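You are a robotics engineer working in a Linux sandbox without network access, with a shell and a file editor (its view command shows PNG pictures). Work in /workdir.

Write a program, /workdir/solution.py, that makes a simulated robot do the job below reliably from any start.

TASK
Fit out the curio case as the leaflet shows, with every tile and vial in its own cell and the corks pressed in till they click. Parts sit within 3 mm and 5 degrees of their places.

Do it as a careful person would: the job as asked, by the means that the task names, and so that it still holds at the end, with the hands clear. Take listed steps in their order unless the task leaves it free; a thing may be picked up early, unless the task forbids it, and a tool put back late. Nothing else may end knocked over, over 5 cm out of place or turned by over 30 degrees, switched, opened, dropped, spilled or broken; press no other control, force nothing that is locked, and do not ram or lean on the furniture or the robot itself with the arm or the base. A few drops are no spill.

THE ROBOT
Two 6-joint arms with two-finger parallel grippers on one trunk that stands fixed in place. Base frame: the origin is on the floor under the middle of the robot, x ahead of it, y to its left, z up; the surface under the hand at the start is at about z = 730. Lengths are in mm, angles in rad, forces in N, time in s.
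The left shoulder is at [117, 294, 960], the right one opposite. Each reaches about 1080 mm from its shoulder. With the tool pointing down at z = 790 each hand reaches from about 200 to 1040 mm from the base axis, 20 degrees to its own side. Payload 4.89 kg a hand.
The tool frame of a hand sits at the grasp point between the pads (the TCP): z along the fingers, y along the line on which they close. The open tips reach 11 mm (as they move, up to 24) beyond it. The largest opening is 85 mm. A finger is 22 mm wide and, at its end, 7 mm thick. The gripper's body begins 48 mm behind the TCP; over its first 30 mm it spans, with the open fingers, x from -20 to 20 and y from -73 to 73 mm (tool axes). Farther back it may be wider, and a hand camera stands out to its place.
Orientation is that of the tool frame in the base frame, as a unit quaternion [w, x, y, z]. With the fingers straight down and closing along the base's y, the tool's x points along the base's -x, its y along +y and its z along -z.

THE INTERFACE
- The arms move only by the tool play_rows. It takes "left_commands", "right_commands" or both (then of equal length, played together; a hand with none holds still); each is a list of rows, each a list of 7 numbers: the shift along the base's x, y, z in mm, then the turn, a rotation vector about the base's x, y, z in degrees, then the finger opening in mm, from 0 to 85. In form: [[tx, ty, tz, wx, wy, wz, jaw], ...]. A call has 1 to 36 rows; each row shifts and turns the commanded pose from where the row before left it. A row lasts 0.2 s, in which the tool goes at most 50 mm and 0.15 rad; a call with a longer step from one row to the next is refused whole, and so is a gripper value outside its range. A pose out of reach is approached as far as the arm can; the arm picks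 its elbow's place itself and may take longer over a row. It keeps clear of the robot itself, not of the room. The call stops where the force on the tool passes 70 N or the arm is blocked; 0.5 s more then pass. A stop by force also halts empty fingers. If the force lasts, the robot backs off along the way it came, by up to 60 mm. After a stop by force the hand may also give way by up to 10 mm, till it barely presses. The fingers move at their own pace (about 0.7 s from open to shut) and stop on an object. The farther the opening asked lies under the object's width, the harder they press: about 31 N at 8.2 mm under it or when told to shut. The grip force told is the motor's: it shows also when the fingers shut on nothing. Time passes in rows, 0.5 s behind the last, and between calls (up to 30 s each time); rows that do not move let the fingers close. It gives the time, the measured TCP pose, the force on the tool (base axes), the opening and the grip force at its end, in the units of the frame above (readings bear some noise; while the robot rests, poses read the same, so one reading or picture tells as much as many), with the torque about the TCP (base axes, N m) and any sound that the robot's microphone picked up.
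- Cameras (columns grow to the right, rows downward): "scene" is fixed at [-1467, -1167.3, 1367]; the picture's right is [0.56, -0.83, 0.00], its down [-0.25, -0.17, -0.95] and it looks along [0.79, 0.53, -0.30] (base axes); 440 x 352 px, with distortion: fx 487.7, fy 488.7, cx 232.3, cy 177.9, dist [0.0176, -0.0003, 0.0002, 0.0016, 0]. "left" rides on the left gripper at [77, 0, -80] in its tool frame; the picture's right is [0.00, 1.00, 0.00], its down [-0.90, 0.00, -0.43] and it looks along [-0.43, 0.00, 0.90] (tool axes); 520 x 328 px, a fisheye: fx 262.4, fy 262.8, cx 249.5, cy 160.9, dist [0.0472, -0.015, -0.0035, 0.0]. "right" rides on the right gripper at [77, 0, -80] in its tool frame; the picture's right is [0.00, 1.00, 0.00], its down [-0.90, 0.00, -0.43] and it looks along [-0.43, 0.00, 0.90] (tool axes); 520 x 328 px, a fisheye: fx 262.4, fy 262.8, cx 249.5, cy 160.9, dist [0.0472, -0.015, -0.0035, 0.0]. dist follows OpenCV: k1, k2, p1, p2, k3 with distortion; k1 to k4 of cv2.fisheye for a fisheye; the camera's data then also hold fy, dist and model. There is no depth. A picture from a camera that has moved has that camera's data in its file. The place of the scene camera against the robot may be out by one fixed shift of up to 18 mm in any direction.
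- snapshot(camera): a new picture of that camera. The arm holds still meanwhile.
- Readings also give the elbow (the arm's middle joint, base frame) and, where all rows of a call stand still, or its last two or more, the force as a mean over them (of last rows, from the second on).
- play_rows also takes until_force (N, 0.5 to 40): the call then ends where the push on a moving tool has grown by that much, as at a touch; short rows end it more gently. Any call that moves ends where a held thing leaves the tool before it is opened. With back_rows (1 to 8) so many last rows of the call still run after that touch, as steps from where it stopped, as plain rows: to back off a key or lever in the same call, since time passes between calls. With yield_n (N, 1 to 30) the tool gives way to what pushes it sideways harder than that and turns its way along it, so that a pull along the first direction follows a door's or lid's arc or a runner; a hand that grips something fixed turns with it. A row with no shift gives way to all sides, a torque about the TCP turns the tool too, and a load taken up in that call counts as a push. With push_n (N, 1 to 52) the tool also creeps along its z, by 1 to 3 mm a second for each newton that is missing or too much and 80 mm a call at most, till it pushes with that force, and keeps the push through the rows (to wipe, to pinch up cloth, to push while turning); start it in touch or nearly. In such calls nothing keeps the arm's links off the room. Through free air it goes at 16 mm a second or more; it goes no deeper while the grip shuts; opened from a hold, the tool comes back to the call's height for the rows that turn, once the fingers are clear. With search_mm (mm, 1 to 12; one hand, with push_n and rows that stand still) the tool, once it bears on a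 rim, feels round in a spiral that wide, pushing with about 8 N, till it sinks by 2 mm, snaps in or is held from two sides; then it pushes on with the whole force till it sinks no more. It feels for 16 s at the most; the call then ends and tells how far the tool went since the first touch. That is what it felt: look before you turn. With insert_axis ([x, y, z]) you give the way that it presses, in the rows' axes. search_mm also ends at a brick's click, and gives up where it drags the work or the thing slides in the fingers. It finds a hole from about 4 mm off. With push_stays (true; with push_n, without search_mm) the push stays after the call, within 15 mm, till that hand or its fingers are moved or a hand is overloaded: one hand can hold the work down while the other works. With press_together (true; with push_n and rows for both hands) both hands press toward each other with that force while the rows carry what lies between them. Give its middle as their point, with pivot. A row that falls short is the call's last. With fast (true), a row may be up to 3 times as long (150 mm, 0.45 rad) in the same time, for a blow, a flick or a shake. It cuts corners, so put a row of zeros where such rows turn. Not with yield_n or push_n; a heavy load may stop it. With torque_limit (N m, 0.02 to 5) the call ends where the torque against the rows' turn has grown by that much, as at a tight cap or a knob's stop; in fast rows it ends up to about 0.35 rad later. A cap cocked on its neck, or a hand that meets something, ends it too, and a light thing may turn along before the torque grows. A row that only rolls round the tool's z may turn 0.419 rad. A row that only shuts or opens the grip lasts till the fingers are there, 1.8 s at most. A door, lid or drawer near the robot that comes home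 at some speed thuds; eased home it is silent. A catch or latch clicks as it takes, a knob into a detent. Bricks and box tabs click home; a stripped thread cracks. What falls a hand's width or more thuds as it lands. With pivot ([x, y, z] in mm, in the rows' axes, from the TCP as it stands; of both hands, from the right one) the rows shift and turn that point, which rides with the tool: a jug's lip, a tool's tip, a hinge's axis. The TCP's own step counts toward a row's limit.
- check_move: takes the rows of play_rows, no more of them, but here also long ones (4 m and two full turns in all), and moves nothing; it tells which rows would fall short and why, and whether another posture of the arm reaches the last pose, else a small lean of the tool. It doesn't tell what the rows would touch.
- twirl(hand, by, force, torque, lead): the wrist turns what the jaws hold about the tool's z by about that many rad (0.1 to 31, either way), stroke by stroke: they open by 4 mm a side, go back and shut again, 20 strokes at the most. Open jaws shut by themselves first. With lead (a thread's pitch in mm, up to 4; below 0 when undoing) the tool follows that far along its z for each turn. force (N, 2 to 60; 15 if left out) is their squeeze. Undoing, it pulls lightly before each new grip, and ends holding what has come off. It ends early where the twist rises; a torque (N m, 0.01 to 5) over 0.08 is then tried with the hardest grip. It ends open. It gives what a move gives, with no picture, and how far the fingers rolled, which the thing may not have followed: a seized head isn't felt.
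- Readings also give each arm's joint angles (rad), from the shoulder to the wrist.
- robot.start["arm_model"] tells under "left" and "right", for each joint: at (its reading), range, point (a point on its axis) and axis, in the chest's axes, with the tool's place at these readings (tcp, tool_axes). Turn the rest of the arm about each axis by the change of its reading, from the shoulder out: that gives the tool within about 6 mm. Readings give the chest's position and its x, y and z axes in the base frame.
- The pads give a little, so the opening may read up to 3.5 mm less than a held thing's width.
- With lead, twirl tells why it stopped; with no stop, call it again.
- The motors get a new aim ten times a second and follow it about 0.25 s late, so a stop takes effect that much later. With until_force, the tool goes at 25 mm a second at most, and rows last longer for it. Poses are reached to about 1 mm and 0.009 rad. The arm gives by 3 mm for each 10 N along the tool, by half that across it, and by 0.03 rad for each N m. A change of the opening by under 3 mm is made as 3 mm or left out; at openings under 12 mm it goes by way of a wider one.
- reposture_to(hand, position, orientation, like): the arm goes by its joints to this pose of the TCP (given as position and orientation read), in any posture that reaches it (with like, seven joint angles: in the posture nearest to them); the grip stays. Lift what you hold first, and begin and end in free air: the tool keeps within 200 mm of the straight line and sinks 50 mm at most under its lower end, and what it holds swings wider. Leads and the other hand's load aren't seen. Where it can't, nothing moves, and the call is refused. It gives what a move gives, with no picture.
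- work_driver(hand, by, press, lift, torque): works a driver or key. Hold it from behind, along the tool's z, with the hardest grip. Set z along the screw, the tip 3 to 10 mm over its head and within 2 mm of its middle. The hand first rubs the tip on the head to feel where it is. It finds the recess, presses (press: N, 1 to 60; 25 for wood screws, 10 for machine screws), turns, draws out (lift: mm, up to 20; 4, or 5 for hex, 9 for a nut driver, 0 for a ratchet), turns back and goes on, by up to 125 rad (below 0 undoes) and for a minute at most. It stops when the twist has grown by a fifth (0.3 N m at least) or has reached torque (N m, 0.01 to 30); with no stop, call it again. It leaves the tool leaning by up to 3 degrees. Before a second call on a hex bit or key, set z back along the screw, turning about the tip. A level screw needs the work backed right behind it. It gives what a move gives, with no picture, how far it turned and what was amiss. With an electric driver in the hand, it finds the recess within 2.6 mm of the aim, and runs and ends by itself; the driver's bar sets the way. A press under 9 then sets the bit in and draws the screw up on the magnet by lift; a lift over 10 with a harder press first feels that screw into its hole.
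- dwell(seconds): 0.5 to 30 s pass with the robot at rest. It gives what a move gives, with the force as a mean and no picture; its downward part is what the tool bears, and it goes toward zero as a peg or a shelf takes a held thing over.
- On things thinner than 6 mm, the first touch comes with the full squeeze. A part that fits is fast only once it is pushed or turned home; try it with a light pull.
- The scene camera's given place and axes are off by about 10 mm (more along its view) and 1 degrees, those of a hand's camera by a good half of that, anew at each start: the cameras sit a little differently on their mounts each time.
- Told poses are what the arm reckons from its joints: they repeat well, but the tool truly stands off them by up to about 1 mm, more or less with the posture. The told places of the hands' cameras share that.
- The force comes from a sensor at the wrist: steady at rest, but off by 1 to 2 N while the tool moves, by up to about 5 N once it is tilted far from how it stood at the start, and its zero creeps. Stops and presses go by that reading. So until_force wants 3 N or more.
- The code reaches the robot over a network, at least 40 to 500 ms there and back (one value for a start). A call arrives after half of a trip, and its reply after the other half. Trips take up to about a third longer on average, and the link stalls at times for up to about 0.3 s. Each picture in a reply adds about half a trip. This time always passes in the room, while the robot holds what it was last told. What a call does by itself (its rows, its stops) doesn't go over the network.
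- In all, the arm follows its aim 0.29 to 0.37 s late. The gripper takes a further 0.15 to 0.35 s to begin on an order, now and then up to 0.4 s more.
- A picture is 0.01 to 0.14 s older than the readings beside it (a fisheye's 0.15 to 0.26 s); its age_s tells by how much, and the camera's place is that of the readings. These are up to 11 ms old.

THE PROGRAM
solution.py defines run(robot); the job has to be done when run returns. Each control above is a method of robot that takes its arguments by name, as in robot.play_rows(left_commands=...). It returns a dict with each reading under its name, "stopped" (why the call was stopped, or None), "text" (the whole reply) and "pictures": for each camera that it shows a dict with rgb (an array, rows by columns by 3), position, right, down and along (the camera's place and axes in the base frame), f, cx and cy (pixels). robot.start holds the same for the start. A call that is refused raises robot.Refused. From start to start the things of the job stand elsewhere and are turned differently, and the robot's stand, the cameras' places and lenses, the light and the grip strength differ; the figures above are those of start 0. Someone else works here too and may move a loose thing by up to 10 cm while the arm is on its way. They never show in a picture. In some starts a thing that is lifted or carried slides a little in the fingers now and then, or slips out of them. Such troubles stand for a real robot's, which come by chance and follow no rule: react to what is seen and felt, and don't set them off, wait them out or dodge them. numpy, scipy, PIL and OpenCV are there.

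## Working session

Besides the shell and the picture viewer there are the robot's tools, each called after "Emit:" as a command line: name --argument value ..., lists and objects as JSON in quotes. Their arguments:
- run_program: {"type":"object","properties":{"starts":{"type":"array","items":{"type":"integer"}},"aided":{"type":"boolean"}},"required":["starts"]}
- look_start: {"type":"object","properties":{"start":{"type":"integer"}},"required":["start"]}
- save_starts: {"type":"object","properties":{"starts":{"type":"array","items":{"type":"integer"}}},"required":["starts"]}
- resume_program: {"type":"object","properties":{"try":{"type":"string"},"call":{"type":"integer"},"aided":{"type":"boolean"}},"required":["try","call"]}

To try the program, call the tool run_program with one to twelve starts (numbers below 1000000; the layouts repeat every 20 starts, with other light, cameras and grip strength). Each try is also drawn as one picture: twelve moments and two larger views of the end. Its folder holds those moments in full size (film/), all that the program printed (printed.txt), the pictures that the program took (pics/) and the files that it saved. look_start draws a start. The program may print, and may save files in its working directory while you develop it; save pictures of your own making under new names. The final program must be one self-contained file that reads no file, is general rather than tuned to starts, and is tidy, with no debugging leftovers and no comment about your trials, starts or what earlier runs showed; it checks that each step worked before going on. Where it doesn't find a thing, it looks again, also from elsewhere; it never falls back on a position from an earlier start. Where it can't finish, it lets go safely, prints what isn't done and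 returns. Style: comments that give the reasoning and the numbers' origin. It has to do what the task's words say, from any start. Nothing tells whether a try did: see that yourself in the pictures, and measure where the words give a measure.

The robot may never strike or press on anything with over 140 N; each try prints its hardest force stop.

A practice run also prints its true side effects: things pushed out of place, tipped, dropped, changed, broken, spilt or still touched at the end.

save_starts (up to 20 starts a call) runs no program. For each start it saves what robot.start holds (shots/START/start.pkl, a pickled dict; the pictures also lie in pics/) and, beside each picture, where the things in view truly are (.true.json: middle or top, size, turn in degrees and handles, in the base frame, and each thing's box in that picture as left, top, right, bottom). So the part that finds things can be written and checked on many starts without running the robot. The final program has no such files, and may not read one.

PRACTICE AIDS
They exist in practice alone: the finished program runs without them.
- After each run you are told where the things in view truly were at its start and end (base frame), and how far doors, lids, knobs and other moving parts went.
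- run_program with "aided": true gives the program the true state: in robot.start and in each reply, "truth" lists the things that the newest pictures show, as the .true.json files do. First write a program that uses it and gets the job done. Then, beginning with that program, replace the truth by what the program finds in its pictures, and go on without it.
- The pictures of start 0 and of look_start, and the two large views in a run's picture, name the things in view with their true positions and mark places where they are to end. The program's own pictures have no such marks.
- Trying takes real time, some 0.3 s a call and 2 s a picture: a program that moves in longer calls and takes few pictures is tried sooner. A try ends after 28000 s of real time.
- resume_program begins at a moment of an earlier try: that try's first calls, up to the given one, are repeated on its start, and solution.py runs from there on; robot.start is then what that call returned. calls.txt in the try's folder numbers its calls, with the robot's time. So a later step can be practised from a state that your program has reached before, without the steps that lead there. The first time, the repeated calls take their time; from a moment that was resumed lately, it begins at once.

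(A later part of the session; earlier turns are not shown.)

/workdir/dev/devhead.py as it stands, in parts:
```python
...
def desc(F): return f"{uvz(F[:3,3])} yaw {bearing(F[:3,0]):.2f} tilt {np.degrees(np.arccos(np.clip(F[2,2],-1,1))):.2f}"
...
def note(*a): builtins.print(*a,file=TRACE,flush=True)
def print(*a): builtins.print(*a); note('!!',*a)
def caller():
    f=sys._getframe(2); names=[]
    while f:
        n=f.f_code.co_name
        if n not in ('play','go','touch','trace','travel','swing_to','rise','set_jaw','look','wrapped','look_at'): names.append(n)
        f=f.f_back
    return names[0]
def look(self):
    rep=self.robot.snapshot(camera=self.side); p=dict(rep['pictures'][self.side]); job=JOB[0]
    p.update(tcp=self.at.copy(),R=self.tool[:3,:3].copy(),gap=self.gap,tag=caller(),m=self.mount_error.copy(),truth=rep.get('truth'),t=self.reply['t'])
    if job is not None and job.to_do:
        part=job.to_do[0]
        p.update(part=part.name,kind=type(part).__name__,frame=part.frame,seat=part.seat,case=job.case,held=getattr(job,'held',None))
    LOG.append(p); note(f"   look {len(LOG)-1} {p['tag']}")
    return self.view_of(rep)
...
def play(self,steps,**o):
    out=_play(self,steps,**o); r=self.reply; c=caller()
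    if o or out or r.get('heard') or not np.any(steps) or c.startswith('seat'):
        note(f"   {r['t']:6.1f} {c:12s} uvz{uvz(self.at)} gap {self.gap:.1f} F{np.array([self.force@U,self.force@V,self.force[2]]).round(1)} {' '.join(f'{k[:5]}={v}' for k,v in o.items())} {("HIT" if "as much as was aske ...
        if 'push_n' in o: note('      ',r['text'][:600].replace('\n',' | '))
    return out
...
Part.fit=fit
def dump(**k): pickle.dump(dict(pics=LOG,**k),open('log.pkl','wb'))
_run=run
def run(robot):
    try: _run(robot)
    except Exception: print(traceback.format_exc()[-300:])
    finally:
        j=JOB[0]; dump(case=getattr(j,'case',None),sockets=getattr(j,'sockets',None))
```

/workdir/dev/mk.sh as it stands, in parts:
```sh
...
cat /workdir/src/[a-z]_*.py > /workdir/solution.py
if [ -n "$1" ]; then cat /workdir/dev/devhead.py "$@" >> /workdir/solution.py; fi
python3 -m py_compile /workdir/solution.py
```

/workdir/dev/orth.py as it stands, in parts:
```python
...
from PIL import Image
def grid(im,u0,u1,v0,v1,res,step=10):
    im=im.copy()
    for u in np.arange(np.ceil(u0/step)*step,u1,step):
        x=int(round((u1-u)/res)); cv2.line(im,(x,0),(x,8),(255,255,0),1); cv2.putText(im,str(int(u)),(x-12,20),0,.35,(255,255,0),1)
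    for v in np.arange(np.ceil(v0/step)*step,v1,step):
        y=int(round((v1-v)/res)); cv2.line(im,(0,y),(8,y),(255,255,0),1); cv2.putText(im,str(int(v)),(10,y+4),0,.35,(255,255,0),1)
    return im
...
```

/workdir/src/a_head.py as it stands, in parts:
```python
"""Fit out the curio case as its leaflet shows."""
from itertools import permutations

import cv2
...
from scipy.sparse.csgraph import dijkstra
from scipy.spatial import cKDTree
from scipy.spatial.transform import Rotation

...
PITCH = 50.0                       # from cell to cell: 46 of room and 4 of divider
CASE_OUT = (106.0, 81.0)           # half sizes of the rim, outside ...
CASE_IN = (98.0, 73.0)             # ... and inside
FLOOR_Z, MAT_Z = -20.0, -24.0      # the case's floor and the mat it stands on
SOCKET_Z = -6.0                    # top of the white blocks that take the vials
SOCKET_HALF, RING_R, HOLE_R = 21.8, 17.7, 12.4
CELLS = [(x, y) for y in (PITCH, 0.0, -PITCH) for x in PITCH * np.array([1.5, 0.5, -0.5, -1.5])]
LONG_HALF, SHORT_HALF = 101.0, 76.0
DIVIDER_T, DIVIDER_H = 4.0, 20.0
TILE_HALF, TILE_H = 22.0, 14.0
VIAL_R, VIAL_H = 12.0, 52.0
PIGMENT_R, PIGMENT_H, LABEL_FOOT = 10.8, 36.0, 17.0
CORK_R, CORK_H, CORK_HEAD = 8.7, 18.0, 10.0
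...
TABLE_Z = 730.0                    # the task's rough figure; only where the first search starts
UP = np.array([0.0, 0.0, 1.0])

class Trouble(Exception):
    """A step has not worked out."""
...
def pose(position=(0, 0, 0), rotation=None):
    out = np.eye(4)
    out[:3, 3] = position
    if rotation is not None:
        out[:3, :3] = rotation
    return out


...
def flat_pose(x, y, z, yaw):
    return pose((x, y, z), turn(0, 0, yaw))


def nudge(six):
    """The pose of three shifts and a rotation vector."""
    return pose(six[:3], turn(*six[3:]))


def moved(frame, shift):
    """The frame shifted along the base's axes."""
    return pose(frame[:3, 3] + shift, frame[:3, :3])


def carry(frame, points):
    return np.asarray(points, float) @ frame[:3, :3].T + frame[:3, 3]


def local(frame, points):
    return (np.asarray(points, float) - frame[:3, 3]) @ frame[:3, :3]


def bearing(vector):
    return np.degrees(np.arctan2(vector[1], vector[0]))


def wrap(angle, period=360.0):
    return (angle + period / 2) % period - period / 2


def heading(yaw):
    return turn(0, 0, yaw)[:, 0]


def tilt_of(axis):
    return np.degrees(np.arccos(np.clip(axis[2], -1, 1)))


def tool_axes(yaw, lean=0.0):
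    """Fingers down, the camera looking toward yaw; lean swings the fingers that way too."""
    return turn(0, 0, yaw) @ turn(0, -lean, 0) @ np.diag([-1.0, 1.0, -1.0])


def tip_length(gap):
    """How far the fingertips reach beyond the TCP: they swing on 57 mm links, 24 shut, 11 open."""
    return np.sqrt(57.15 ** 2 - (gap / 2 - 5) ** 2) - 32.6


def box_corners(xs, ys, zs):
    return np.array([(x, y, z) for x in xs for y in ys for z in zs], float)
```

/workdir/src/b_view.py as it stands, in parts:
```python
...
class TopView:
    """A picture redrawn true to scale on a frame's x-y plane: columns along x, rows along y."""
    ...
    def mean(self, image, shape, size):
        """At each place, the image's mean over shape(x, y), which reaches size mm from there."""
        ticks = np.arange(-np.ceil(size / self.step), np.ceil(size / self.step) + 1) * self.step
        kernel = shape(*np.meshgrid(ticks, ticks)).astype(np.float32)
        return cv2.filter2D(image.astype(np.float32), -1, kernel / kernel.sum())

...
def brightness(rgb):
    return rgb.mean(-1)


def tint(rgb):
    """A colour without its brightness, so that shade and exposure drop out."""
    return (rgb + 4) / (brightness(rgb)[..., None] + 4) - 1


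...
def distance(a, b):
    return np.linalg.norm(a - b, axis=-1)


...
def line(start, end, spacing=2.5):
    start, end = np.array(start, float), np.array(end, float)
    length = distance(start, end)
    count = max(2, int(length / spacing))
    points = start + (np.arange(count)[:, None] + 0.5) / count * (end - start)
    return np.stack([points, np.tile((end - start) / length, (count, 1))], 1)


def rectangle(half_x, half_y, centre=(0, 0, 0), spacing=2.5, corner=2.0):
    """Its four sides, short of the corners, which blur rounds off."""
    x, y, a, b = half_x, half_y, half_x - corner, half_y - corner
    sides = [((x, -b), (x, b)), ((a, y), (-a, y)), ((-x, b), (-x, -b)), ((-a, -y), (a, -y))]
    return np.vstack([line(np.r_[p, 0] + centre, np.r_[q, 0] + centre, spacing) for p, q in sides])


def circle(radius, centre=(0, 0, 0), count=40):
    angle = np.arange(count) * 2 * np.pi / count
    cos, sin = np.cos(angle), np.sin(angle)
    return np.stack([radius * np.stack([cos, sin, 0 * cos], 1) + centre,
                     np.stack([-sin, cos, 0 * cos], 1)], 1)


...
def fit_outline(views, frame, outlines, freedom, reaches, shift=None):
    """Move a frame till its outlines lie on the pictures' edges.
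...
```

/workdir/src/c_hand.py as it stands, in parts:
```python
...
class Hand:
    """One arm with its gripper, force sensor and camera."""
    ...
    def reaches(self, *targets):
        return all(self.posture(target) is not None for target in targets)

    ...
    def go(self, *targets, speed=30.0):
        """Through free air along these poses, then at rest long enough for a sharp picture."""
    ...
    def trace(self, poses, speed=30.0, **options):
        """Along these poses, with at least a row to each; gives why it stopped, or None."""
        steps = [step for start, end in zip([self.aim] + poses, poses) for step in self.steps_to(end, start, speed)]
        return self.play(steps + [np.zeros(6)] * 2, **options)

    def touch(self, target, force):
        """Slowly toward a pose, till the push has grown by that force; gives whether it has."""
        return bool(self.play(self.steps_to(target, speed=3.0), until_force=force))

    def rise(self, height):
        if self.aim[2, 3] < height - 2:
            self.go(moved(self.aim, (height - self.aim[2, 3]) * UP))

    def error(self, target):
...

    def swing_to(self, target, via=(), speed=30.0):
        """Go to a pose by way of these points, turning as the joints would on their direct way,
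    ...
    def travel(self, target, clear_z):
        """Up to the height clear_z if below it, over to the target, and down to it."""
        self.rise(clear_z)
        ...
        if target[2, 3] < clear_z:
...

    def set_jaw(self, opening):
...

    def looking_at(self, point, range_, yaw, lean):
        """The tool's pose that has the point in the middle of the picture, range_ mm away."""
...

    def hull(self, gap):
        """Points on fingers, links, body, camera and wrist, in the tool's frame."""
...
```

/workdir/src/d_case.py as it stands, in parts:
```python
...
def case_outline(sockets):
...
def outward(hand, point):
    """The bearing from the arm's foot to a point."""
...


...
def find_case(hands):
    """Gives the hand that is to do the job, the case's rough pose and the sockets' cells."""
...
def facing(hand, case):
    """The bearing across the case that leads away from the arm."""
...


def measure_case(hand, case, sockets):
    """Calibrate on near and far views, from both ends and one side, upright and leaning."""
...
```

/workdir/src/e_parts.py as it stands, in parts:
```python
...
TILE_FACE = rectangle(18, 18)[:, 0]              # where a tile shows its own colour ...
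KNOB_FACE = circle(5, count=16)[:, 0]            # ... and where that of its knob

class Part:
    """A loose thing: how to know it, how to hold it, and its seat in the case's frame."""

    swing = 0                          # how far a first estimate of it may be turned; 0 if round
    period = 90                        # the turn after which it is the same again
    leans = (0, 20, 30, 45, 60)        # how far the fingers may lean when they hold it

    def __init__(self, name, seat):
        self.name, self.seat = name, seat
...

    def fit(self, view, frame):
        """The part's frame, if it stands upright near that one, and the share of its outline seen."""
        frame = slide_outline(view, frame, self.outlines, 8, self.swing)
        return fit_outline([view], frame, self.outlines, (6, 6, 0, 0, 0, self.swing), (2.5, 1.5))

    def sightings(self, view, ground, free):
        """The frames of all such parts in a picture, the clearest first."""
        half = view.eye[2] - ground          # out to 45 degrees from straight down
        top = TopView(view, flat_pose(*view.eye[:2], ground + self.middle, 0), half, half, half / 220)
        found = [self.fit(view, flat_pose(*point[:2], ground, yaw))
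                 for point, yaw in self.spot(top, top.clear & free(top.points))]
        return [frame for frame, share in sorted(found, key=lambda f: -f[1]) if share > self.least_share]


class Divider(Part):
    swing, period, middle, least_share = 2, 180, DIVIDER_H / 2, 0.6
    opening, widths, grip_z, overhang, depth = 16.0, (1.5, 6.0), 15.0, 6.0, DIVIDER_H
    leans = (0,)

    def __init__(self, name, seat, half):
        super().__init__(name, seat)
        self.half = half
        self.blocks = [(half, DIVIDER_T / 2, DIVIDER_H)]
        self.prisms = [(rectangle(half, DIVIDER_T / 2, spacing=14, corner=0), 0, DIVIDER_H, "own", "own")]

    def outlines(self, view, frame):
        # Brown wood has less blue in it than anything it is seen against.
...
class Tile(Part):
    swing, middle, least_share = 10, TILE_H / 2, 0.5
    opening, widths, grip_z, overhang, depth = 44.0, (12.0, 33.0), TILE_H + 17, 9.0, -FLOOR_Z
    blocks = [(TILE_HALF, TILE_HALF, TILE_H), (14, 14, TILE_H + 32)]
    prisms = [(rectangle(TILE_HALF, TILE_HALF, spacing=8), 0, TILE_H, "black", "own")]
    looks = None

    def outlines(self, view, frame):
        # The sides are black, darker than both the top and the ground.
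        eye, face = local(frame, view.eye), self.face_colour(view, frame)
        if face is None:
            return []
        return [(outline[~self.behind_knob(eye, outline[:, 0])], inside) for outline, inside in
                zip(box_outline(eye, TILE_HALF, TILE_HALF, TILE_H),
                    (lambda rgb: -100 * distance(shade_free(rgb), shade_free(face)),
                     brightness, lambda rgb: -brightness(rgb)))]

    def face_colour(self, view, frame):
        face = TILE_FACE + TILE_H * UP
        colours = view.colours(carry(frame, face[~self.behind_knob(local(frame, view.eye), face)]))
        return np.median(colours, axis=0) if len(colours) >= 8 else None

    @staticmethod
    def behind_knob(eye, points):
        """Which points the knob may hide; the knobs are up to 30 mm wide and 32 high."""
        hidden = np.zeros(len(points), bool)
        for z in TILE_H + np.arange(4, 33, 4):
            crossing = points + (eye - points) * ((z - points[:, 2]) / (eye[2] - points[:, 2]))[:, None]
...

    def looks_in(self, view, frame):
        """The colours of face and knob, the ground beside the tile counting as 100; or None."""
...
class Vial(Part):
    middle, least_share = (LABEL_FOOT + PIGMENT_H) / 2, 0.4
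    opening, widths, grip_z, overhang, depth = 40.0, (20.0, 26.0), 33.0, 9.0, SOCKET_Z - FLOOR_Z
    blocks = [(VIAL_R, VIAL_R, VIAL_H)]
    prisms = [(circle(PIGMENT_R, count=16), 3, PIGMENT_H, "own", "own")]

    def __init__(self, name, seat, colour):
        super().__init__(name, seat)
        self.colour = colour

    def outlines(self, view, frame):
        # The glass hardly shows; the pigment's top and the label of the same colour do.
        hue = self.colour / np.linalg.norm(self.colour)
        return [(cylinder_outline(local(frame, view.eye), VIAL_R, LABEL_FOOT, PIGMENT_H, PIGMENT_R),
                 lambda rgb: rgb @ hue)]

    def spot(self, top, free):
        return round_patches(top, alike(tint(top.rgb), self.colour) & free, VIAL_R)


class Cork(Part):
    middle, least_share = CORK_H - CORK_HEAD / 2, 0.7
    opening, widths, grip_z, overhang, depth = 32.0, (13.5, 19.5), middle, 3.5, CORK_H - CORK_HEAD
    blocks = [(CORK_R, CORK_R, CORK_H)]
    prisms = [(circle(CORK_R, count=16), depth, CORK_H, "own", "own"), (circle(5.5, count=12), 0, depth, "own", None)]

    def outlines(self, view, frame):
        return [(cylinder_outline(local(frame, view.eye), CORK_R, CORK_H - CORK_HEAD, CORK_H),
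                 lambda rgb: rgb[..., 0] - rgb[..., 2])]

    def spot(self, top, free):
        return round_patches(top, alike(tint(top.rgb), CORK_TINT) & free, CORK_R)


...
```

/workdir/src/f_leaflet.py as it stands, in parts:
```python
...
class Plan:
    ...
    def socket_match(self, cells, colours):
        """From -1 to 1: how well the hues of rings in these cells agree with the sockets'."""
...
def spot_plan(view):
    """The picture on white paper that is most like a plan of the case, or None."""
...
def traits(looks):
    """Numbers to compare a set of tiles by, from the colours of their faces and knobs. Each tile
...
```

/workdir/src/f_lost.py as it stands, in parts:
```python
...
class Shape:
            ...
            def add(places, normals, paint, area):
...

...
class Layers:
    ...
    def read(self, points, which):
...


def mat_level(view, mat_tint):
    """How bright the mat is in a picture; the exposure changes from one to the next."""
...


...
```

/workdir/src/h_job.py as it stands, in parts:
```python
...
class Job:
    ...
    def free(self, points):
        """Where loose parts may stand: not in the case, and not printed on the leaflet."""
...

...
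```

View /workdir/pics/v.png

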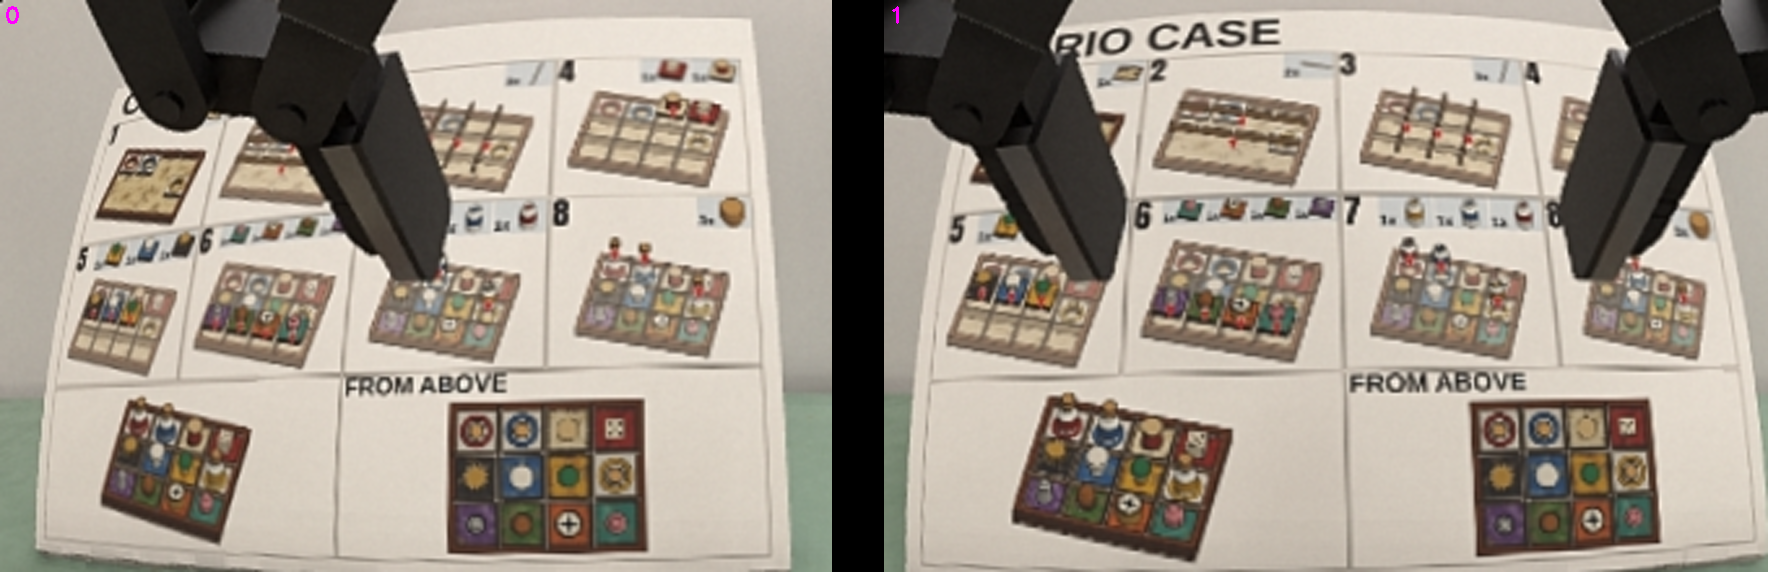

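```bash
cd /workdir/src; cp -r /workdir/src /workdir/dev/src_old; mv f_lost.py h_lost.py; mv g_seat.py i_seat.py; rm h_job.py
cat > g_bench.py <<'E'
# ----------------------------------------------------------------------------------------------
# What stands where. Things count as boxes: the frame of the foot, two half sizes and the height.
# ----------------------------------------------------------------------------------------------
class Bench:
    def __init__(self, case, facing_):
        self.case, self.facing, self.ground = case, facing_, case[2, 3] + MAT_Z
        self.leaflet, self.parts, self.mat_tint = None, [], None
        (x, y), wall = CASE_OUT, (CASE_OUT[0] - CASE_IN[0]) / 2
        self.fixtures = [(case @ pose(MAT_Z * UP), x, y, FLOOR_Z - MAT_Z)]
        for side in (1, -1):
            self.fixtures += [(case @ pose((side * (x - wall), 0, MAT_Z)), wall, y, -MAT_Z),
                              (case @ pose((0, side * (y - wall), MAT_Z)), x, wall, -MAT_Z)]

    def others(self, part):
        return [other for other in self.parts if other is not part and other.frame is not None]

    def boxes(self, without):
        return self.fixtures + [(part.frame, *block) for part in self.others(without) for block in part.blocks]

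    def before_leaflet(self, points, margin):
        """Which points are clear of the leaflet, an A3 sheet that leans back by 30 degrees and
        has the plan at its lower right."""
        if self.leaflet is None:
            return np.ones(np.shape(points)[:-1], bool)
        x, y, z = np.moveaxis(local(self.leaflet, points), -1, 0)
        return (y < np.maximum(z, 0) * np.tan(np.radians(30)) - margin) | (np.abs(x + 90) > 220 + margin)

    def room(self, points, without):
        """The least distance from these points to anything, below 0 if one is inside."""
        gaps = [(np.abs(local(frame, points) - height / 2 * UP) - (half_x, half_y, height / 2)).max(1).min()
                for frame, half_x, half_y, height in self.boxes(without)]
        return min(*gaps, points[:, 2].min() - self.ground, np.where(self.before_leaflet(points, 5), 99, -99).min())

    def beside(self, points, boxes):
        """For each box, how far the points lie beside it, seen from above; and the box's top."""
        return (np.array([(np.abs(local(frame, points)[..., :2]) - (half_x, half_y)).max(-1)
                          for frame, half_x, half_y, _ in boxes]),
                np.array([frame[2, 3] + height - self.ground for frame, _, _, height in boxes]))

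    def heights(self, points, boxes, reach):
        """How far above the mat the tallest box within reach of each point ends."""
        gaps, tops = self.beside(points, boxes)
        return ((gaps < reach).T * tops).T.max(0)

    def vacant(self, points, part):
        """Where a part might stand on the mat: not within another thing, nor on the leaflet."""
        return (self.beside(points, self.boxes(part))[0].min(0) > 0) & self.before_leaflet(points, 30)

    def grid(self):
        """Points every 6 mm between the places where the parts stood, so all on the mat."""
        homes = local(self.case, [part.home[:3, 3] for part in self.parts] + [self.case[:3, 3]])
        xs, ys = (np.arange(low, high + 3, 6.0) for low, high in zip(homes.min(0)[:2], homes.max(0)[:2]))
        return carry(self.case, box_corners(xs, ys, (MAT_Z,))).reshape(len(xs), len(ys), 3)

    def open_spot(self, part):
        """A place near a part with room all round, to set it down."""
        points = self.grid().reshape(-1, 3)
        room = self.beside(points, self.boxes(part))[0].min(0)
        return points[np.argmax(np.minimum(room, 60) - 0.03 * distance(points, part.frame[:3, 3]))]

    def route(self, part, start, end):
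        """A way to carry a part that keeps over the bare mat as far as it can: what slips there
        lands flat, and on nothing else."""
        grid = self.grid()
        points, index = grid.reshape(-1, 3), np.arange(grid[..., 0].size).reshape(grid.shape[:2])
        cost = 1 + sum((self.heights(points, self.boxes(part), part.blocks[0][0] + margin) / 14) ** 2
                       for margin in (0, 8))
        pairs = np.hstack([[a.ravel(), b.ravel()] for a, b in (
            (index[1:], index[:-1]), (index[:, 1:], index[:, :-1]),
            (index[1:, 1:], index[:-1, :-1]), (index[1:, :-1], index[:-1, 1:]))])
        graph = coo_matrix((distance(*points[pairs]) * cost[pairs].mean(0), pairs), (index.size,) * 2)
        at, goal = (distance(points[:, :2], point[:2]).argmin() for point in (start, end))
        onward, way = dijkstra(graph, directed=False, indices=goal, return_predecessors=True)[1], []
        while at != goal:
            way.append(points[at])
            at = onward[at]
        return way[2::2]


E
python3 - <<'E'
import re
p='/workdir/src/e_parts.py'; s=open(p).read()
old=s[s.index('class Part:'):s.index('    def fit(self')]
new='''class Grip:
    """A way to hold a part: the tool's pose in the part's frame, the least and most that the jaws
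    then read, and what it gives away against the best way."""

    def __init__(self, tool, widths, cost):
        self.tool, self.widths, self.cost = tool, widths, cost
        self.opening = widths[1] + 12


class Part:
    """A loose thing: how to know it, how to hold it, and its seat in the case's frame."""

    swing = 0                          # how far a first estimate of it may be turned; 0 if round
    period = 30                        # a turn after which it is the same again
    leans = (0, 20, 30, 45, 60, 90, 120, 135, -30, -45, -60, -90, -120, -135)

    def __init__(self, name, seat):
        self.name, self.seat = name, seat
        self.frame = None                     # where it was last seen
        self.home = None                      # where it stood at first
        self.paint = None                     # its colour there, the mat's brightness being 100
        self.fallen = False                   # whether it may now lie anyhow

    def grips(self):
        return self.grips_at(self.grip_z, self.overhang, self.widths, self.leans)

    def grips_at(self, height, overhang, widths, leans, cost=0):
        """Grips with the tool's axis leaning against the part's and meeting it at a height, which
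        the fingertips pass by overhang. Leaning by more than 0, the camera is uppermost."""
        tip = tip_length(np.mean(widths))
        return [Grip(pose(height * UP, tool_axes(yaw, -lean)) @ pose((share * overhang - tip) * UP),
                     widths, cost + 100 * (1 - share) + 30 * (lean < 0))
                for lean in leans for yaw in range(0, 360, self.period) for share in (1, 0.5)]

    def corners(self):
        return np.vstack([box_corners((-x, x), (-y, y), (0, z)) for x, y, z in self.blocks])

    def top_colour(self, view, frame):
        colours = view.colours(carry(frame, self.top))
        return np.median(colours, axis=0) if len(colours) >= 8 else None

'''
s=s.replace(old,new)
s=s.replace('''    opening, widths, grip_z, overhang, depth = 16.0, (1.5, 6.0), 15.0, 6.0, DIVIDER_H
    leans = (0,)
''','''    widths, grip_z, overhang, depth = (1.5, 6.0), 15.0, 6.0, DIVIDER_H
    leans = (0,)
''')
s=s.replace('''        self.blocks = [(half, DIVIDER_T / 2, DIVIDER_H)]
''','''        self.blocks = [(half, DIVIDER_T / 2, DIVIDER_H)]
        self.top = line((-half, 0, DIVIDER_H - 1), (half, 0, DIVIDER_H - 1))[:, 0]
''')
s=s.replace('''    swing, middle, least_share = 10, TILE_H / 2, 0.5
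    opening, widths, grip_z, overhang, depth = 44.0, (12.0, 33.0), TILE_H + 17, 9.0, -FLOOR_Z
''','''    swing, period, middle, least_share = 10, 90, TILE_H / 2, 0.45
    widths, grip_z, overhang, depth = (12.0, 33.0), TILE_H + 17, 9.0, -FLOOR_Z
''')
s=s.replace('''    looks = None

    def outlines''','''    looks = None

    def grips(self):
        """By the knob; or, since the knob of a toppled tile is out of reach, by two sides."""
        return super().grips() + self.grips_at(TILE_H / 2, 8.0, (40.0, 46.0), self.leans, 150)

    def outlines''')
s=s.replace('self.face_colour(view, frame)','self.top_colour(view, frame)').replace('def face_colour','def top_colour')
s=s.replace('''        face = TILE_FACE + TILE_H * UP
        face = face[~self.behind_knob(local(frame, view.eye), face)]
        colours = [view.colours(carry(frame, points))
                   for points in (face, KNOB_FACE + (TILE_H + 18) * UP, circle(40)[:, 0])]
        if min(map(len, colours)) < 8:
            return None
        face, knob, ground = (np.median(found, axis=0) for found in colours)
        return np.array([face, knob]) * 100 / brightness(ground)
''','''        face = self.top_colour(view, frame)
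        knob, ground = (view.colours(carry(frame, points))
                        for points in (KNOB_FACE + (TILE_H + 18) * UP, circle(40)[:, 0]))
        if face is None or min(len(knob), len(ground)) < 8:
            return None
        return np.array([face, np.median(knob, axis=0)]) * 100 / np.median(brightness(ground))
''')
s=s.replace('''    opening, widths, grip_z, overhang, depth = 40.0, (20.0, 26.0), 33.0, 9.0, SOCKET_Z - FLOOR_Z
''','''    widths, grip_z, overhang, depth = (20.0, 26.0), 33.0, 9.0, SOCKET_Z - FLOOR_Z
    top = circle(7, (0, 0, PIGMENT_H - 4), 16)[:, 0]
''')
s=s.replace('''    opening, widths, grip_z, overhang, depth = 32.0, (13.5, 19.5), middle, 3.5, CORK_H - CORK_HEAD
''','''    widths, grip_z, overhang, depth = (13.5, 19.5), middle, 3.5, CORK_H - CORK_HEAD
    top = circle(5, (0, 0, CORK_H), 16)[:, 0]
''')
open(p,'w').write(s)
E
cat > i_seat.py <<'E'
# ----------------------------------------------------------------------------------------------
# Getting a held part into its seat. The arm's aim moves in steps of about 1 mm, more than most of
# the fits leave, so the last millimetre is found by touch. A part may have slid down in the
# fingers, so each is first lowered slowly from well above, and no depth is expected exactly.
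# ----------------------------------------------------------------------------------------------
class Load:
    """A part in the hand, over its seat."""

    def __init__(self, hand, part, held, seat):
        self.hand, self.part, self.held = hand, part, held
        self.mouth = seat @ pose(part.depth * UP)      # the part's frame as it begins to go in

    def tool_for(self, x=0.0, y=0.0, z=0.0, pitch=0.0, yaw=0.0):
        return self.mouth @ nudge((x, y, z, 0, pitch, yaw)) @ np.linalg.inv(self.held)

    def offset(self):
        """Where the part's foot now is, from the mouth."""
        return local(self.mouth, (self.hand.tool @ self.held)[:3, 3])

    def lower(self, x, y, z, force):
        """Down till it touches; gives the height at which it did."""
        if not self.hand.touch(self.tool_for(x, y, z), force):
            raise Trouble("it met nothing where it was lowered")
        return self.offset()[2]


def sweep(count, width, phase=0.0):
    """To and fro, eight rows to the round: slow enough for the arm to follow."""
    return width * np.sin(np.arange(1, count + 1) * np.pi / 4 + phase)


def seat_divider(load, case):
    """One end at a time: with both at once, the first to catch would tip the divider in the grip."""
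    hand, half = load.hand, load.part.half

    def ends_at(along, front, back, front_aside=0.0, back_aside=0.0):
        return load.tool_for(along, (front_aside + back_aside) / 2, (front + back) / 2,
                             *np.degrees(np.array([back - front, front_aside - back_aside]) / (2 * half)))

    # Pressed on the nearer wall that runs along it, it comes level in the fingers and tells how
    # high it sits in them. A long divider runs along the short way's half size, and the reverse.
    middle = local(load.mouth, case[:3, 3])[1]
    wall = middle - np.copysign(sum(CASE_OUT) - half - 9, middle)
    hand.go(load.tool_for(0, wall, HOVER), speed=10)
    load.held = load.held @ pose(-load.lower(0, wall, -12, 10) * UP)
    # Its front end against the wall beside the slot tells where it sits lengthwise.
    hand.go(moved(hand.aim, 10 * UP), ends_at(-13, 8, 16, 9, 9), ends_at(-13, -4, 18, 9, 9), speed=10)
    if not hand.touch(ends_at(7, -4, 18, 9, 9), 4):
        raise Trouble("its end did not meet the wall")
    load.held = load.held @ pose((-SLOT_GRIP - load.offset()[0], 0, 0))
    # Drawn back by 1 mm, the front end has room both ways in its slot.
    hand.go(ends_at(-6, -4, 18, 9, 9), ends_at(-6, 3, 18, 9, 9), ends_at(-1, 2, 14), speed=5)
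    hand.trace([ends_at(-1, z, z + 12, y, y) for y, z in zip(sweep(20, 2.2), np.linspace(0, -4, 20))], until_force=25)
    # With the front end against the back of its slot, the other end is over its own.
    along = load.offset()[0] if hand.touch(ends_at(4, -4, 8), 4) else 0.5
    hand.trace([ends_at(along, -4, z) for z in (5, 2)]
               + [ends_at(along, -4, z, 0, y) for y, z in zip(sweep(24, 3.0), np.linspace(0.5, -4, 24))], until_force=25)
    # Small circles on the way down let the notches of crossing dividers find each other. The
    # fingertips stop 4.5 mm below the rim, short of the sockets.
    along -= 0.5
    depth = -np.clip(local(load.held, tip_length(hand.gap) * UP)[2] + 4.5, 11, 18)
    circles = zip(sweep(24, 1.0, np.pi / 2), sweep(24, 1.0), np.linspace(-9, depth, 24))
    hand.trace([load.tool_for(along, 0, -8)] + [load.tool_for(along + x, y, z) for x, y, z in circles]
               + [load.tool_for(along, 0, depth)], until_force=25)
    if load.offset()[2] > depth + 2:
        raise Trouble("it did not go into its slots")


def seat_tile(load):
    """A cell leaves 1 mm all round. Where the tile meets a wall's top, lift it and try beside."""
    for x, y in 1.2 * np.array([(0, 0), (1, 1), (-1, -1), (1, -1), (-1, 1), (1.5, 0), (-1.5, 0), (0, 1.5), (0, -1.5)]):
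        load.hand.go(load.tool_for(x, y, load.offset()[2]))
        height = load.lower(x, y, FLOOR_Z - 6, 4)
        if FLOOR_Z + 1.5 < height < -6:
            height = load.lower(x, y, FLOOR_Z - 6, 8)
        if height < -9:
            return
        load.hand.go(load.tool_for(x, y, max(height, 0) + 4))
    raise Trouble("it did not go into its cell")


def seat_round(load):
    """A vial or a cork. More than half in, it has found its hole; else the hand feels round."""
    depth = load.part.depth
    if load.lower(0, 0, -depth - 6, 4) > -depth / 2:
        load.hand.play([np.zeros(6)] * 3, push_n=10, search_mm=3, insert_axis=[0, 0, -1])
        if load.offset()[2] > -depth / 2:
            raise Trouble("it did not go into its hole")


E
cat > j_job.py <<'E'
# ----------------------------------------------------------------------------------------------
# The job
# ----------------------------------------------------------------------------------------------
class Job:
    def __init__(self, robot):
        self.hands = [Hand(robot, side) for side in ("left", "right")]
        self.hand = self.to_do = None
        self.grip = self.held = None          # how the part is held, and its frame in the tool's

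    # -- getting to know the bench ---------------------------------------------------------------
    def prepare(self):
        """Find the case, read the leaflet, and list the parts in the order of its steps."""
        self.hand, case, sockets = find_case(self.hands)
        case, views = measure_case(self.hand, case, sockets)
        bench = self.bench = Bench(case, facing(self.hand, case))
        # With the TCP this high, the fingertips are 40 mm above the tallest thing, a corked vial.
        self.clear_z = case[2, 3] + 105

        def tint_along(outline):
            return tint(np.median(np.vstack([view.colours(carry(case, outline[:, 0])) for view in views]), axis=0))

        bench.mat_tint = tint_along(rectangle(CASE_OUT[0] + 20, CASE_OUT[1] + 20, MAT_Z * UP))
        colours = np.array([tint_along(circle((RING_R + HOLE_R) / 2, (*cell, SOCKET_Z))) for cell in sockets])
        self.read_leaflet(sockets, colours)
        bench.fixtures += [(bench.case @ pose((*cell, FLOOR_Z)), SOCKET_HALF, SOCKET_HALF, SOCKET_Z - FLOOR_Z)
                           for cell in self.sockets]
        vials = sorted(zip(self.sockets, colours), key=lambda vial: -vial[0][0])
        bench.parts = (
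            [Divider("a long divider", flat_pose(0, y, FLOOR_Z, 0), LONG_HALF) for y in (PITCH / 2, -PITCH / 2)]
            + [Divider("a short divider", flat_pose(x, 0, FLOOR_Z, 90), SHORT_HALF) for x in (PITCH, 0, -PITCH)]
            + [Tile(f"the tile for {cell_name(cell)}", pose((*cell, FLOOR_Z))) for cell in CELLS if cell not in self.sockets]
            + [Vial(f"the vial for {cell_name(cell)}", pose((*cell, FLOOR_Z)), colour) for cell, colour in vials]
            + [Cork(f"the cork for {cell_name(cell)}", pose((*cell, FLOOR_Z + VIAL_H - Cork.depth))) for cell, _ in vials])
        self.to_do = list(bench.parts)
        self.tiles = [part for part in bench.parts if isinstance(part, Tile)]
        self.take_stock()

    def look_at(self, point, range_, yaw, leans):
        """A picture with the fingers wide open, from the first lean that is in reach; or None."""
        hand = self.hand
        for lean in leans:
            target = hand.looking_at(point, range_, yaw, lean)
            if self.bench.room(carry(target, hand.hull(85)), None) > 20 and hand.reaches(target):
                hand.jaw = 85.0
                hand.travel(target, self.clear_z)
                return hand.look()
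        return None

    def read_leaflet(self, sockets, colours):
        """Find the plan, and turn the case's frame so that its sockets lie as the plan has them."""
        bench = self.bench
        for swing in (0, 35, -35, 70, -70, 105, -105):
            yaw = bench.facing + swing
            view = self.look_at(bench.case[:3, 3] + 250 * heading(yaw), 380, yaw, (20, 30))
            plan = view and spot_plan(view)
            if not plan:
                continue
            view = self.look_at(plan.frame[:3, 3] + 50 * UP, 250, bearing(plan.frame[:3, 1]), (25, 35))
            self.plan = (view and spot_plan(view)) or plan
            for sign in (1, -1):
                self.sockets = [(sign * x, sign * y) for x, y in sockets]
                if self.plan.socket_match(self.sockets, colours) > 0.5:
                    bench.case, bench.leaflet = bench.case @ flat_pose(0, 0, 0, 90 - 90 * sign), self.plan.frame
                    return
        raise Trouble("the leaflet was not found")

    def survey(self, near=None):
        """Pictures of the bench all round the case, beginning with a point if one is given."""
        bench = self.bench
        points = list(carry(flat_pose(*bench.case[:2, 3], bench.ground, bench.facing), [(x, y, 0) for x, y in (
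            (50, -260), (-70, -260), (-90, 0), (-70, 260), (50, 260), (0, 400), (130, 0), (0, -400), (-240, 0),
            (-10, 200), (-10, -200), (-160, 130), (-160, -130))]))
        if near is not None:
            points = [near + 40 * heading(bench.facing)] + sorted(points, key=lambda point: distance(point, near))
        for point in points:
            view = self.look_at(point, 320, bench.facing, (-15, 0, 15, 30))
            if view:
                yield view

    def take_stock(self):
        """Find every part; the tiles first, whose knobs might else pass for other things."""
        bench, views, tiles = self.bench, [], []
        for view in self.survey():
            views.append(view)
            if self.tiles[0].frame is None and not self.sort_tiles(view, tiles):
                continue
            for view, part in product(views, bench.parts):
                if part.frame is None:
                    part.frame = self.spot(part, view)
            views.clear()
            if all(part.frame is not None for part in bench.parts):
                break
        else:
            raise Trouble(f"{next(p for p in self.tiles + bench.parts if p.frame is None).name} was not found")
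        for part in bench.parts:
            part.home = part.frame
            if isinstance(part, Divider):
                bench.fixtures += [(part.home @ pose((end * (part.half - 13), 0, 0)), *CHOCKS) for end in (1, -1)]

    def sort_tiles(self, view, found):
        """Add a picture's tiles to those found. Once they match the plan's, give each its cell."""
        tile = self.tiles[0]
        for frame in tile.sightings(view, self.bench):
            looks = tile.looks_in(view, frame)
            if looks is not None and all(distance(frame[:3, 3], other[:3, 3]) > 30 for other, _ in found):
                found.append((frame, looks))
        if len(found) < len(self.tiles):
            return False
        printed = traits([self.plan.looks(tile.seat[:2, 3]) for tile in self.tiles])
        unlike = distance(printed[:, None], traits([looks for _, looks in found]))
        rows, columns = linear_sum_assignment(unlike)
        if unlike[rows, columns].max() > 0.55:
            return False
        for tile, column in zip(self.tiles, columns):
            tile.frame, tile.looks = found[column]
        return True

    def spot(self, part, view):
        """The frame of a part that stands on the mat in this picture, or None."""
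        return next((frame for frame in part.sightings(view, self.bench) if self.is_it(part, view, frame)), None)

    def is_it(self, part, view, frame):
        """Tiles share their shape: one is known by being more like itself than like the others."""
        if not isinstance(part, Tile):
            return True
        looks = part.looks_in(view, frame)
        if looks is None:
            return False
        both = traits([looks] + [tile.looks for tile in self.tiles])
        unlike = distance(both[1:], both[0])
        return self.tiles[unlike.argmin()] is part and unlike.min() < 0.6

    def find_moved(self, part):
        for view in self.survey(part.frame[:3, 3]):
            frame = self.spot(part, view)
            if frame is not None:
                part.frame = frame
                return
        part.fallen = True
        raise Trouble("it stands nowhere on the mat")

    def find_fallen(self, part):
        bench = self.bench
        spot = np.r_[part.frame[:2, 3], bench.ground]
        views = [self.look_at(spot + 10 * UP, 230, bench.facing + yaw, leans)
                 for yaw, leans in ((0, (-25, -10, 5)), (0, (15, 25)), (90, (10, -5)), (-90, (10, -5)), (180, (10, -5)))]
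        part.fallen = False
        self.find_moved(part)

    # -- handling --------------------------------------------------------------------------------
    def strain(self, tool):
        """What speaks against a pose of the tool: its lean, and fingers that point toward the arm's
        foot or, if they point down, a camera that looks that way."""
        lean = tilt_of(-tool[:3, 2])
        askew = abs(wrap(bearing(tool[:3, 2] - 0.1 * tool[:3, 0]) - outward(self.hand, tool[:3, 3])))
        return 10 * lean + askew if lean < 63 else np.inf

    def can_work(self, tool, gap, part):
        """Whether the hand can come to a pose along its fingers, and leave it straight up."""
        way = [tool @ pose(-back * UP) for back in (0, 25, 50, 75)]
        return (self.bench.room(np.vstack([carry(step, self.hand.hull(gap)) for step in way]), part) > -0.5
                and self.hand.reaches(tool, way[-1], moved(tool, 75 * UP)))

    def choose_grip(self, part, goals):
        """The easiest grip that can take a part and bring it to one of the goals, and that goal."""
        choices = []
        for grip in part.grips():
            strain = self.strain(part.frame @ grip.tool) + 20 * grip.cost
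            if np.isfinite(strain):
                # The part is turned as little as may be.
                choices += [(strain + self.strain(goal @ grip.tool) + cost
                             + 3 * abs(wrap(bearing(goal[:3, 1]) - bearing(part.frame[:3, 1]))), grip, goal)
                            for goal, cost in goals]
        can_take = {}
        for cost, grip, goal in sorted(choices, key=lambda choice: choice[0]):
            if grip not in can_take:
                can_take[grip] = self.can_work(part.frame @ grip.tool, grip.opening, part)
            if np.isfinite(cost) and can_take[grip] and self.can_work(goal @ grip.tool, grip.widths[1] + 4, part):
                return grip, goal
        raise Trouble("there is no way to get at it")

    def sight(self, part):
        """From where the hand is, make sure of a standing part and its place, or find it anew."""
        view = self.hand.look()
        frame, share = part.fit(view, part.frame)
        if share < 0.7 * part.least_share or not self.is_it(part, view, frame):
            self.find_moved(part)
            raise Trouble("it was not where it had been seen")
        part.frame = frame
        if part.paint is None:
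            part.paint = part.top_colour(view, frame) * 100 / mat_level(view, self.bench.mat_tint)

    def pick(self, part, goals):
        """Take a part so that it can be brought to one of the goals; gives that goal."""
        hand = self.hand
        grip, goal = self.choose_grip(part, goals)
        hand.jaw = grip.opening
        hand.travel(part.frame @ grip.tool @ pose(-75 * UP), self.clear_z)
        for back in (38, 30):
            if not part.fallen:
                self.sight(part)
            hand.go(part.frame @ grip.tool @ pose(-back * UP))
        if hand.touch(part.frame @ grip.tool, 5):
            hand.go(hand.aim @ pose(-30 * UP))
            raise Trouble("the fingers met something")
        hand.set_jaw(0)
        # The jaws bring the part into their middle, and a flat one into line with them.
        self.grip, self.held = grip, np.linalg.inv(hand.tool) @ part.frame
        self.held[1, 3] = np.linalg.inv(grip.tool)[1, 3]
        if isinstance(part, Divider):
            self.held[:3, :3] = grip.tool[:3, :3].T
        if not self.holds():
            self.release()
            part.fallen = True
            raise Trouble("the fingers did not shut on it")
        return goal

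    def holds(self):
        return self.grip is not None and self.grip.widths[0] < self.hand.gap < self.grip.widths[1]

    def carry_to(self, part, frame):
        """Lift the held part 12 mm above all else, take it over that frame and lower it there.
        At 50 mm a second, what slips has too little way on it to topple when it lands."""
        hand, bench = self.hand, self.bench
        start = hand.aim @ self.held
        above = max(box[0][2, 3] + box[3] for box in bench.boxes(part)) + 12
        lifted = [moved(end, max(0, above - carry(end, part.corners())[:, 2].min()) * UP) @ np.linalg.inv(self.held)
                  for end in (start, frame)]
        hand.go(lifted[0], speed=15)
        way = [] if isinstance(part, Divider) else bench.route(part, start[:3, 3], frame[:3, 3])
        offsets = np.linspace(lifted[0][:3, 3] - start[:3, 3], lifted[1][:3, 3] - frame[:3, 3], len(way))
        offsets[:, 2] = max(end[2, 3] for end in lifted) - bench.ground
        hand.swing_to(lifted[1], [point + offset for point, offset in zip(way, offsets)], speed=10)
        hand.go(frame @ np.linalg.inv(self.held), speed=15)

    def release(self):
        self.grip = None
        self.hand.set_jaw(self.hand.gap + 8)
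        self.hand.go(self.hand.aim @ pose(-30 * UP))

    def set_down(self, part, frame):
        self.carry_to(part, moved(frame, HOVER * UP))
        self.hand.touch(moved(self.hand.aim, -(HOVER + 15) * UP), 4)
        part.frame = frame
        self.release()

    def insert(self, part, seat):
        hand, bench = self.hand, self.bench
        self.carry_to(part, seat @ pose((part.depth + HOVER) * UP))
        for tries_left in (2, 1, 0):
            # Measured anew from here, the case is free of this posture's share of the arm's error.
            case, _ = fit_outline([hand.look()], bench.case, lambda *_: [(case_outline(self.sockets), None)],
                                  (1, 1, 0, 0, 0, 0.1), (2, 1.2))
            load = Load(hand, part, self.held, case @ np.linalg.inv(bench.case) @ seat)
            try:
                if isinstance(part, Divider):
                    return seat_divider(load, case)
                return seat_tile(load) if isinstance(part, Tile) else seat_round(load)
            except Trouble:
                # A divider finds its place in the fingers by touch; anything else is taken anew.
                if not (isinstance(part, Divider) and self.holds() and tries_left):
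                    raise
                self.held = load.held
                hand.go(moved(hand.aim, (HOVER - load.offset()[2]) * UP), speed=4)

    def confirm(self, part):
        """Make sure that a part is home, and press a divider or cork there with the fingertips."""
        hand = self.hand
        if isinstance(part, (Tile, Vial)):
            return
        hand.set_jaw(0)
        top = pose(carry(part.frame, (part.blocks[0][2] + tip_length(0)) * UP), hand.aim[:3, :3])
        hand.go(moved(top, 16 * UP))
        hand.touch(moved(top, -6 * UP), 8 if isinstance(part, Divider) else 4)
        proud = hand.at[2] - top[2, 3]
        if isinstance(part, Divider):
            if not -3 < proud < 1.5:
                raise Trouble("it does not lie level with the rim")
            return
        if not -1 < proud < 7:
            raise Trouble("it does not sit in the vial")
        for force in (30, 45):
            hand.play([np.zeros(6)] * 10, push_n=force)
            if "snap" in hand.heard:
                return
        raise Trouble("it did not click")

    def put_in(self, part):
        """One try at a part."""
        bench = self.bench
        if part.fallen:
            self.find_fallen(part)
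        self.hand.heard = ""
        if not part.swing:
            part.frame = flat_pose(*part.frame[:3, 3], bench.facing)
        seat = self.pick(part, [(bench.case @ part.seat @ flat_pose(0, 0, 0, spin), 0) for spin in range(0, 360, part.period)])
        self.insert(part, seat)
        part.frame, part.fallen = seat, True
        self.release()
        self.confirm(part)
        part.fallen = False

    def let_go(self, part):
        """After trouble: set a part down if it is still held, else note where it was lost."""
        hand = self.hand
        hand.play([np.zeros(6)] * 2)
        if self.holds():
            with suppress(Trouble):
                hand.go(moved(hand.aim, 25 * UP), speed=4)
                self.set_down(part, part.home if isinstance(part, Divider) else
                              pose(self.bench.open_spot(part), (hand.tool @ self.held)[:3, :3]))
        if self.holds():
            hand.touch(moved(hand.aim, -120 * UP), 4)
        if self.grip is not None:
            part.frame, part.fallen = hand.tool @ self.held, True
            self.release()

    def work(self):
        self.prepare()
        while self.to_do:
            part = self.to_do[0]
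            for _ in range(8):
                try:
                    self.put_in(part)
                    break
                except Trouble as trouble:
                    print(f"{part.name}: {trouble}")
                    self.let_go(part)
            else:
                raise Trouble(f"{part.name} could not be put in")
            self.to_do.pop(0)


def cell_name(cell):
    row, column = divmod(CELLS.index(cell), 4)
    return f"row {row + 1}, column {4 - column}"


def run(robot):
    job = Job(robot)
    try:
        job.work()
        print("The case is fitted out.")
    except (Trouble, robot.Refused) as trouble:
        left = "everything" if job.to_do is None else ", ".join(part.name for part in job.to_do)
        print(f"Stopped: {trouble}. Not done: {left}.")
    for hand in job.hands:
        with suppress(Trouble, robot.Refused):
            hand.rise(TABLE_Z + 200)
E
python3 - <<'E'
p='/workdir/src/a_head.py'; s=open(p).read()
s=s.replace('from itertools import permutations\n','from contextlib import suppress\nfrom itertools import permutations, product\n')
s=s.replace('from scipy.spatial import cKDTree\n','')
s=s.replace('''DIVIDER_T, DIVIDER_H = 4.0, 20.0
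''','''DIVIDER_T, DIVIDER_H = 4.0, 20.0
SLOT_GRIP = 3.0                    # how far a divider's end reaches into its slot
CHOCKS = (7.0, 8.0, 9.0)           # half sizes and height of the pairs that hold a waiting divider
''')
s=s.replace('''UP = np.array''','''HOVER = 22.0                       # a held part is lowered by feel from this far above its place
UP = np.array''')
open(p,'w').write(s)
p='/workdir/src/e_parts.py'; s=open(p).read()
s=s.replace('''    def sightings(self, view, ground, free):
        """The frames of all such parts in a picture, the clearest first."""
        half = view.eye[2] - ground          # out to 45 degrees from straight down
        top = TopView(view, flat_pose(*view.eye[:2], ground + self.middle, 0), half, half, half / 220)
        found = [self.fit(view, flat_pose(*point[:2], ground, yaw))
                 for point, yaw in self.spot(top, top.clear & free(top.points))]
''','''    def sightings(self, view, bench):
        """The frames of all such parts that stand on the mat in a picture, the clearest first."""
        half = view.eye[2] - bench.ground          # out to 45 degrees from straight down
        top = TopView(view, flat_pose(*view.eye[:2], bench.ground + self.middle, 0), half, half, half / 220)
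        outside = (np.abs(local(bench.case, top.points)[..., :2]) > np.add(CASE_OUT, 6)).any(-1)
        found = [self.fit(view, flat_pose(*point[:2], bench.ground, yaw))
                 for point, yaw in self.spot(top, top.clear & outside & bench.before_leaflet(top.points, 30))
                 if bench.vacant(point, self)]
''')
open(p,'w').write(s)
p='/workdir/src/g_bench.py'; s=open(p).read()
old=s[s.index('    def vacant'):s.index('    def grid')]
s=s.replace(old,'''    def vacant(self, point, part):
        """Whether a part's middle might be at a point, and not another part that is known."""
        boxes = [(other.frame, *other.blocks[0]) for other in self.others(part)]
        return not boxes or self.beside(point, boxes)[0].min() > 4

''')
open(p,'w').write(s)
E
cd /workdir; python3 - <<'E'
p='/workdir/dev/devhead.py'; s=open(p).read()
s=s.replace("'look','wrapped','look_at'","'look','wrapped','look_at','lower','<listcomp>'")
s=s.replace("case=job.case,held=getattr(job,'held',None))","case=job.bench.case,held=job.held,fallen=part.fallen,paint=part.paint,idx=job.bench.parts.index(part),frames=[q.frame for q in job.bench.parts])")
s=s.replace("dump(case=getattr(j,'case',None),sockets=getattr(j,'sockets',None))","b=getattr(j,'bench',None); dump(case=b and b.case,sockets=getattr(j,'sockets',None),bench=b and {**vars(b),'parts':[(type(q).__name__,vars(q)) for q in b.parts]})")
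s=s.replace("print(traceback.format_exc()[-300:])","print(traceback.format_exc()[-700:])")
s=s.replace("def dump(","""_cg=Job.choose_grip
def cg(self,part,goals):
    import time; t=time.process_time(); g,goal=_cg(self,part,goals); a,b=part.frame@g.tool,goal@g.tool
    note(f"   grip cost {g.cost} w{g.widths} lean {tilt_of(-a[:3,2]):.0f}>{tilt_of(-b[:3,2]):.0f} cam {bearing(-a[:3,0]):.0f}>{bearing(-b[:3,0]):.0f} goal {desc(goal)} {time.process_time()-t:.1f}s")
    return g,goal
Job.choose_grip=cg
_conf=Job.confirm
def conf(self,part):
    _conf(self,part); self.hand.rise(self.clear_z); self.hand.look()
Job.confirm=conf
def dump(""")
open(p,'w').write(s)
E
dev/mk.sh dev/x0.py && echo ok
```

```text
ok
```

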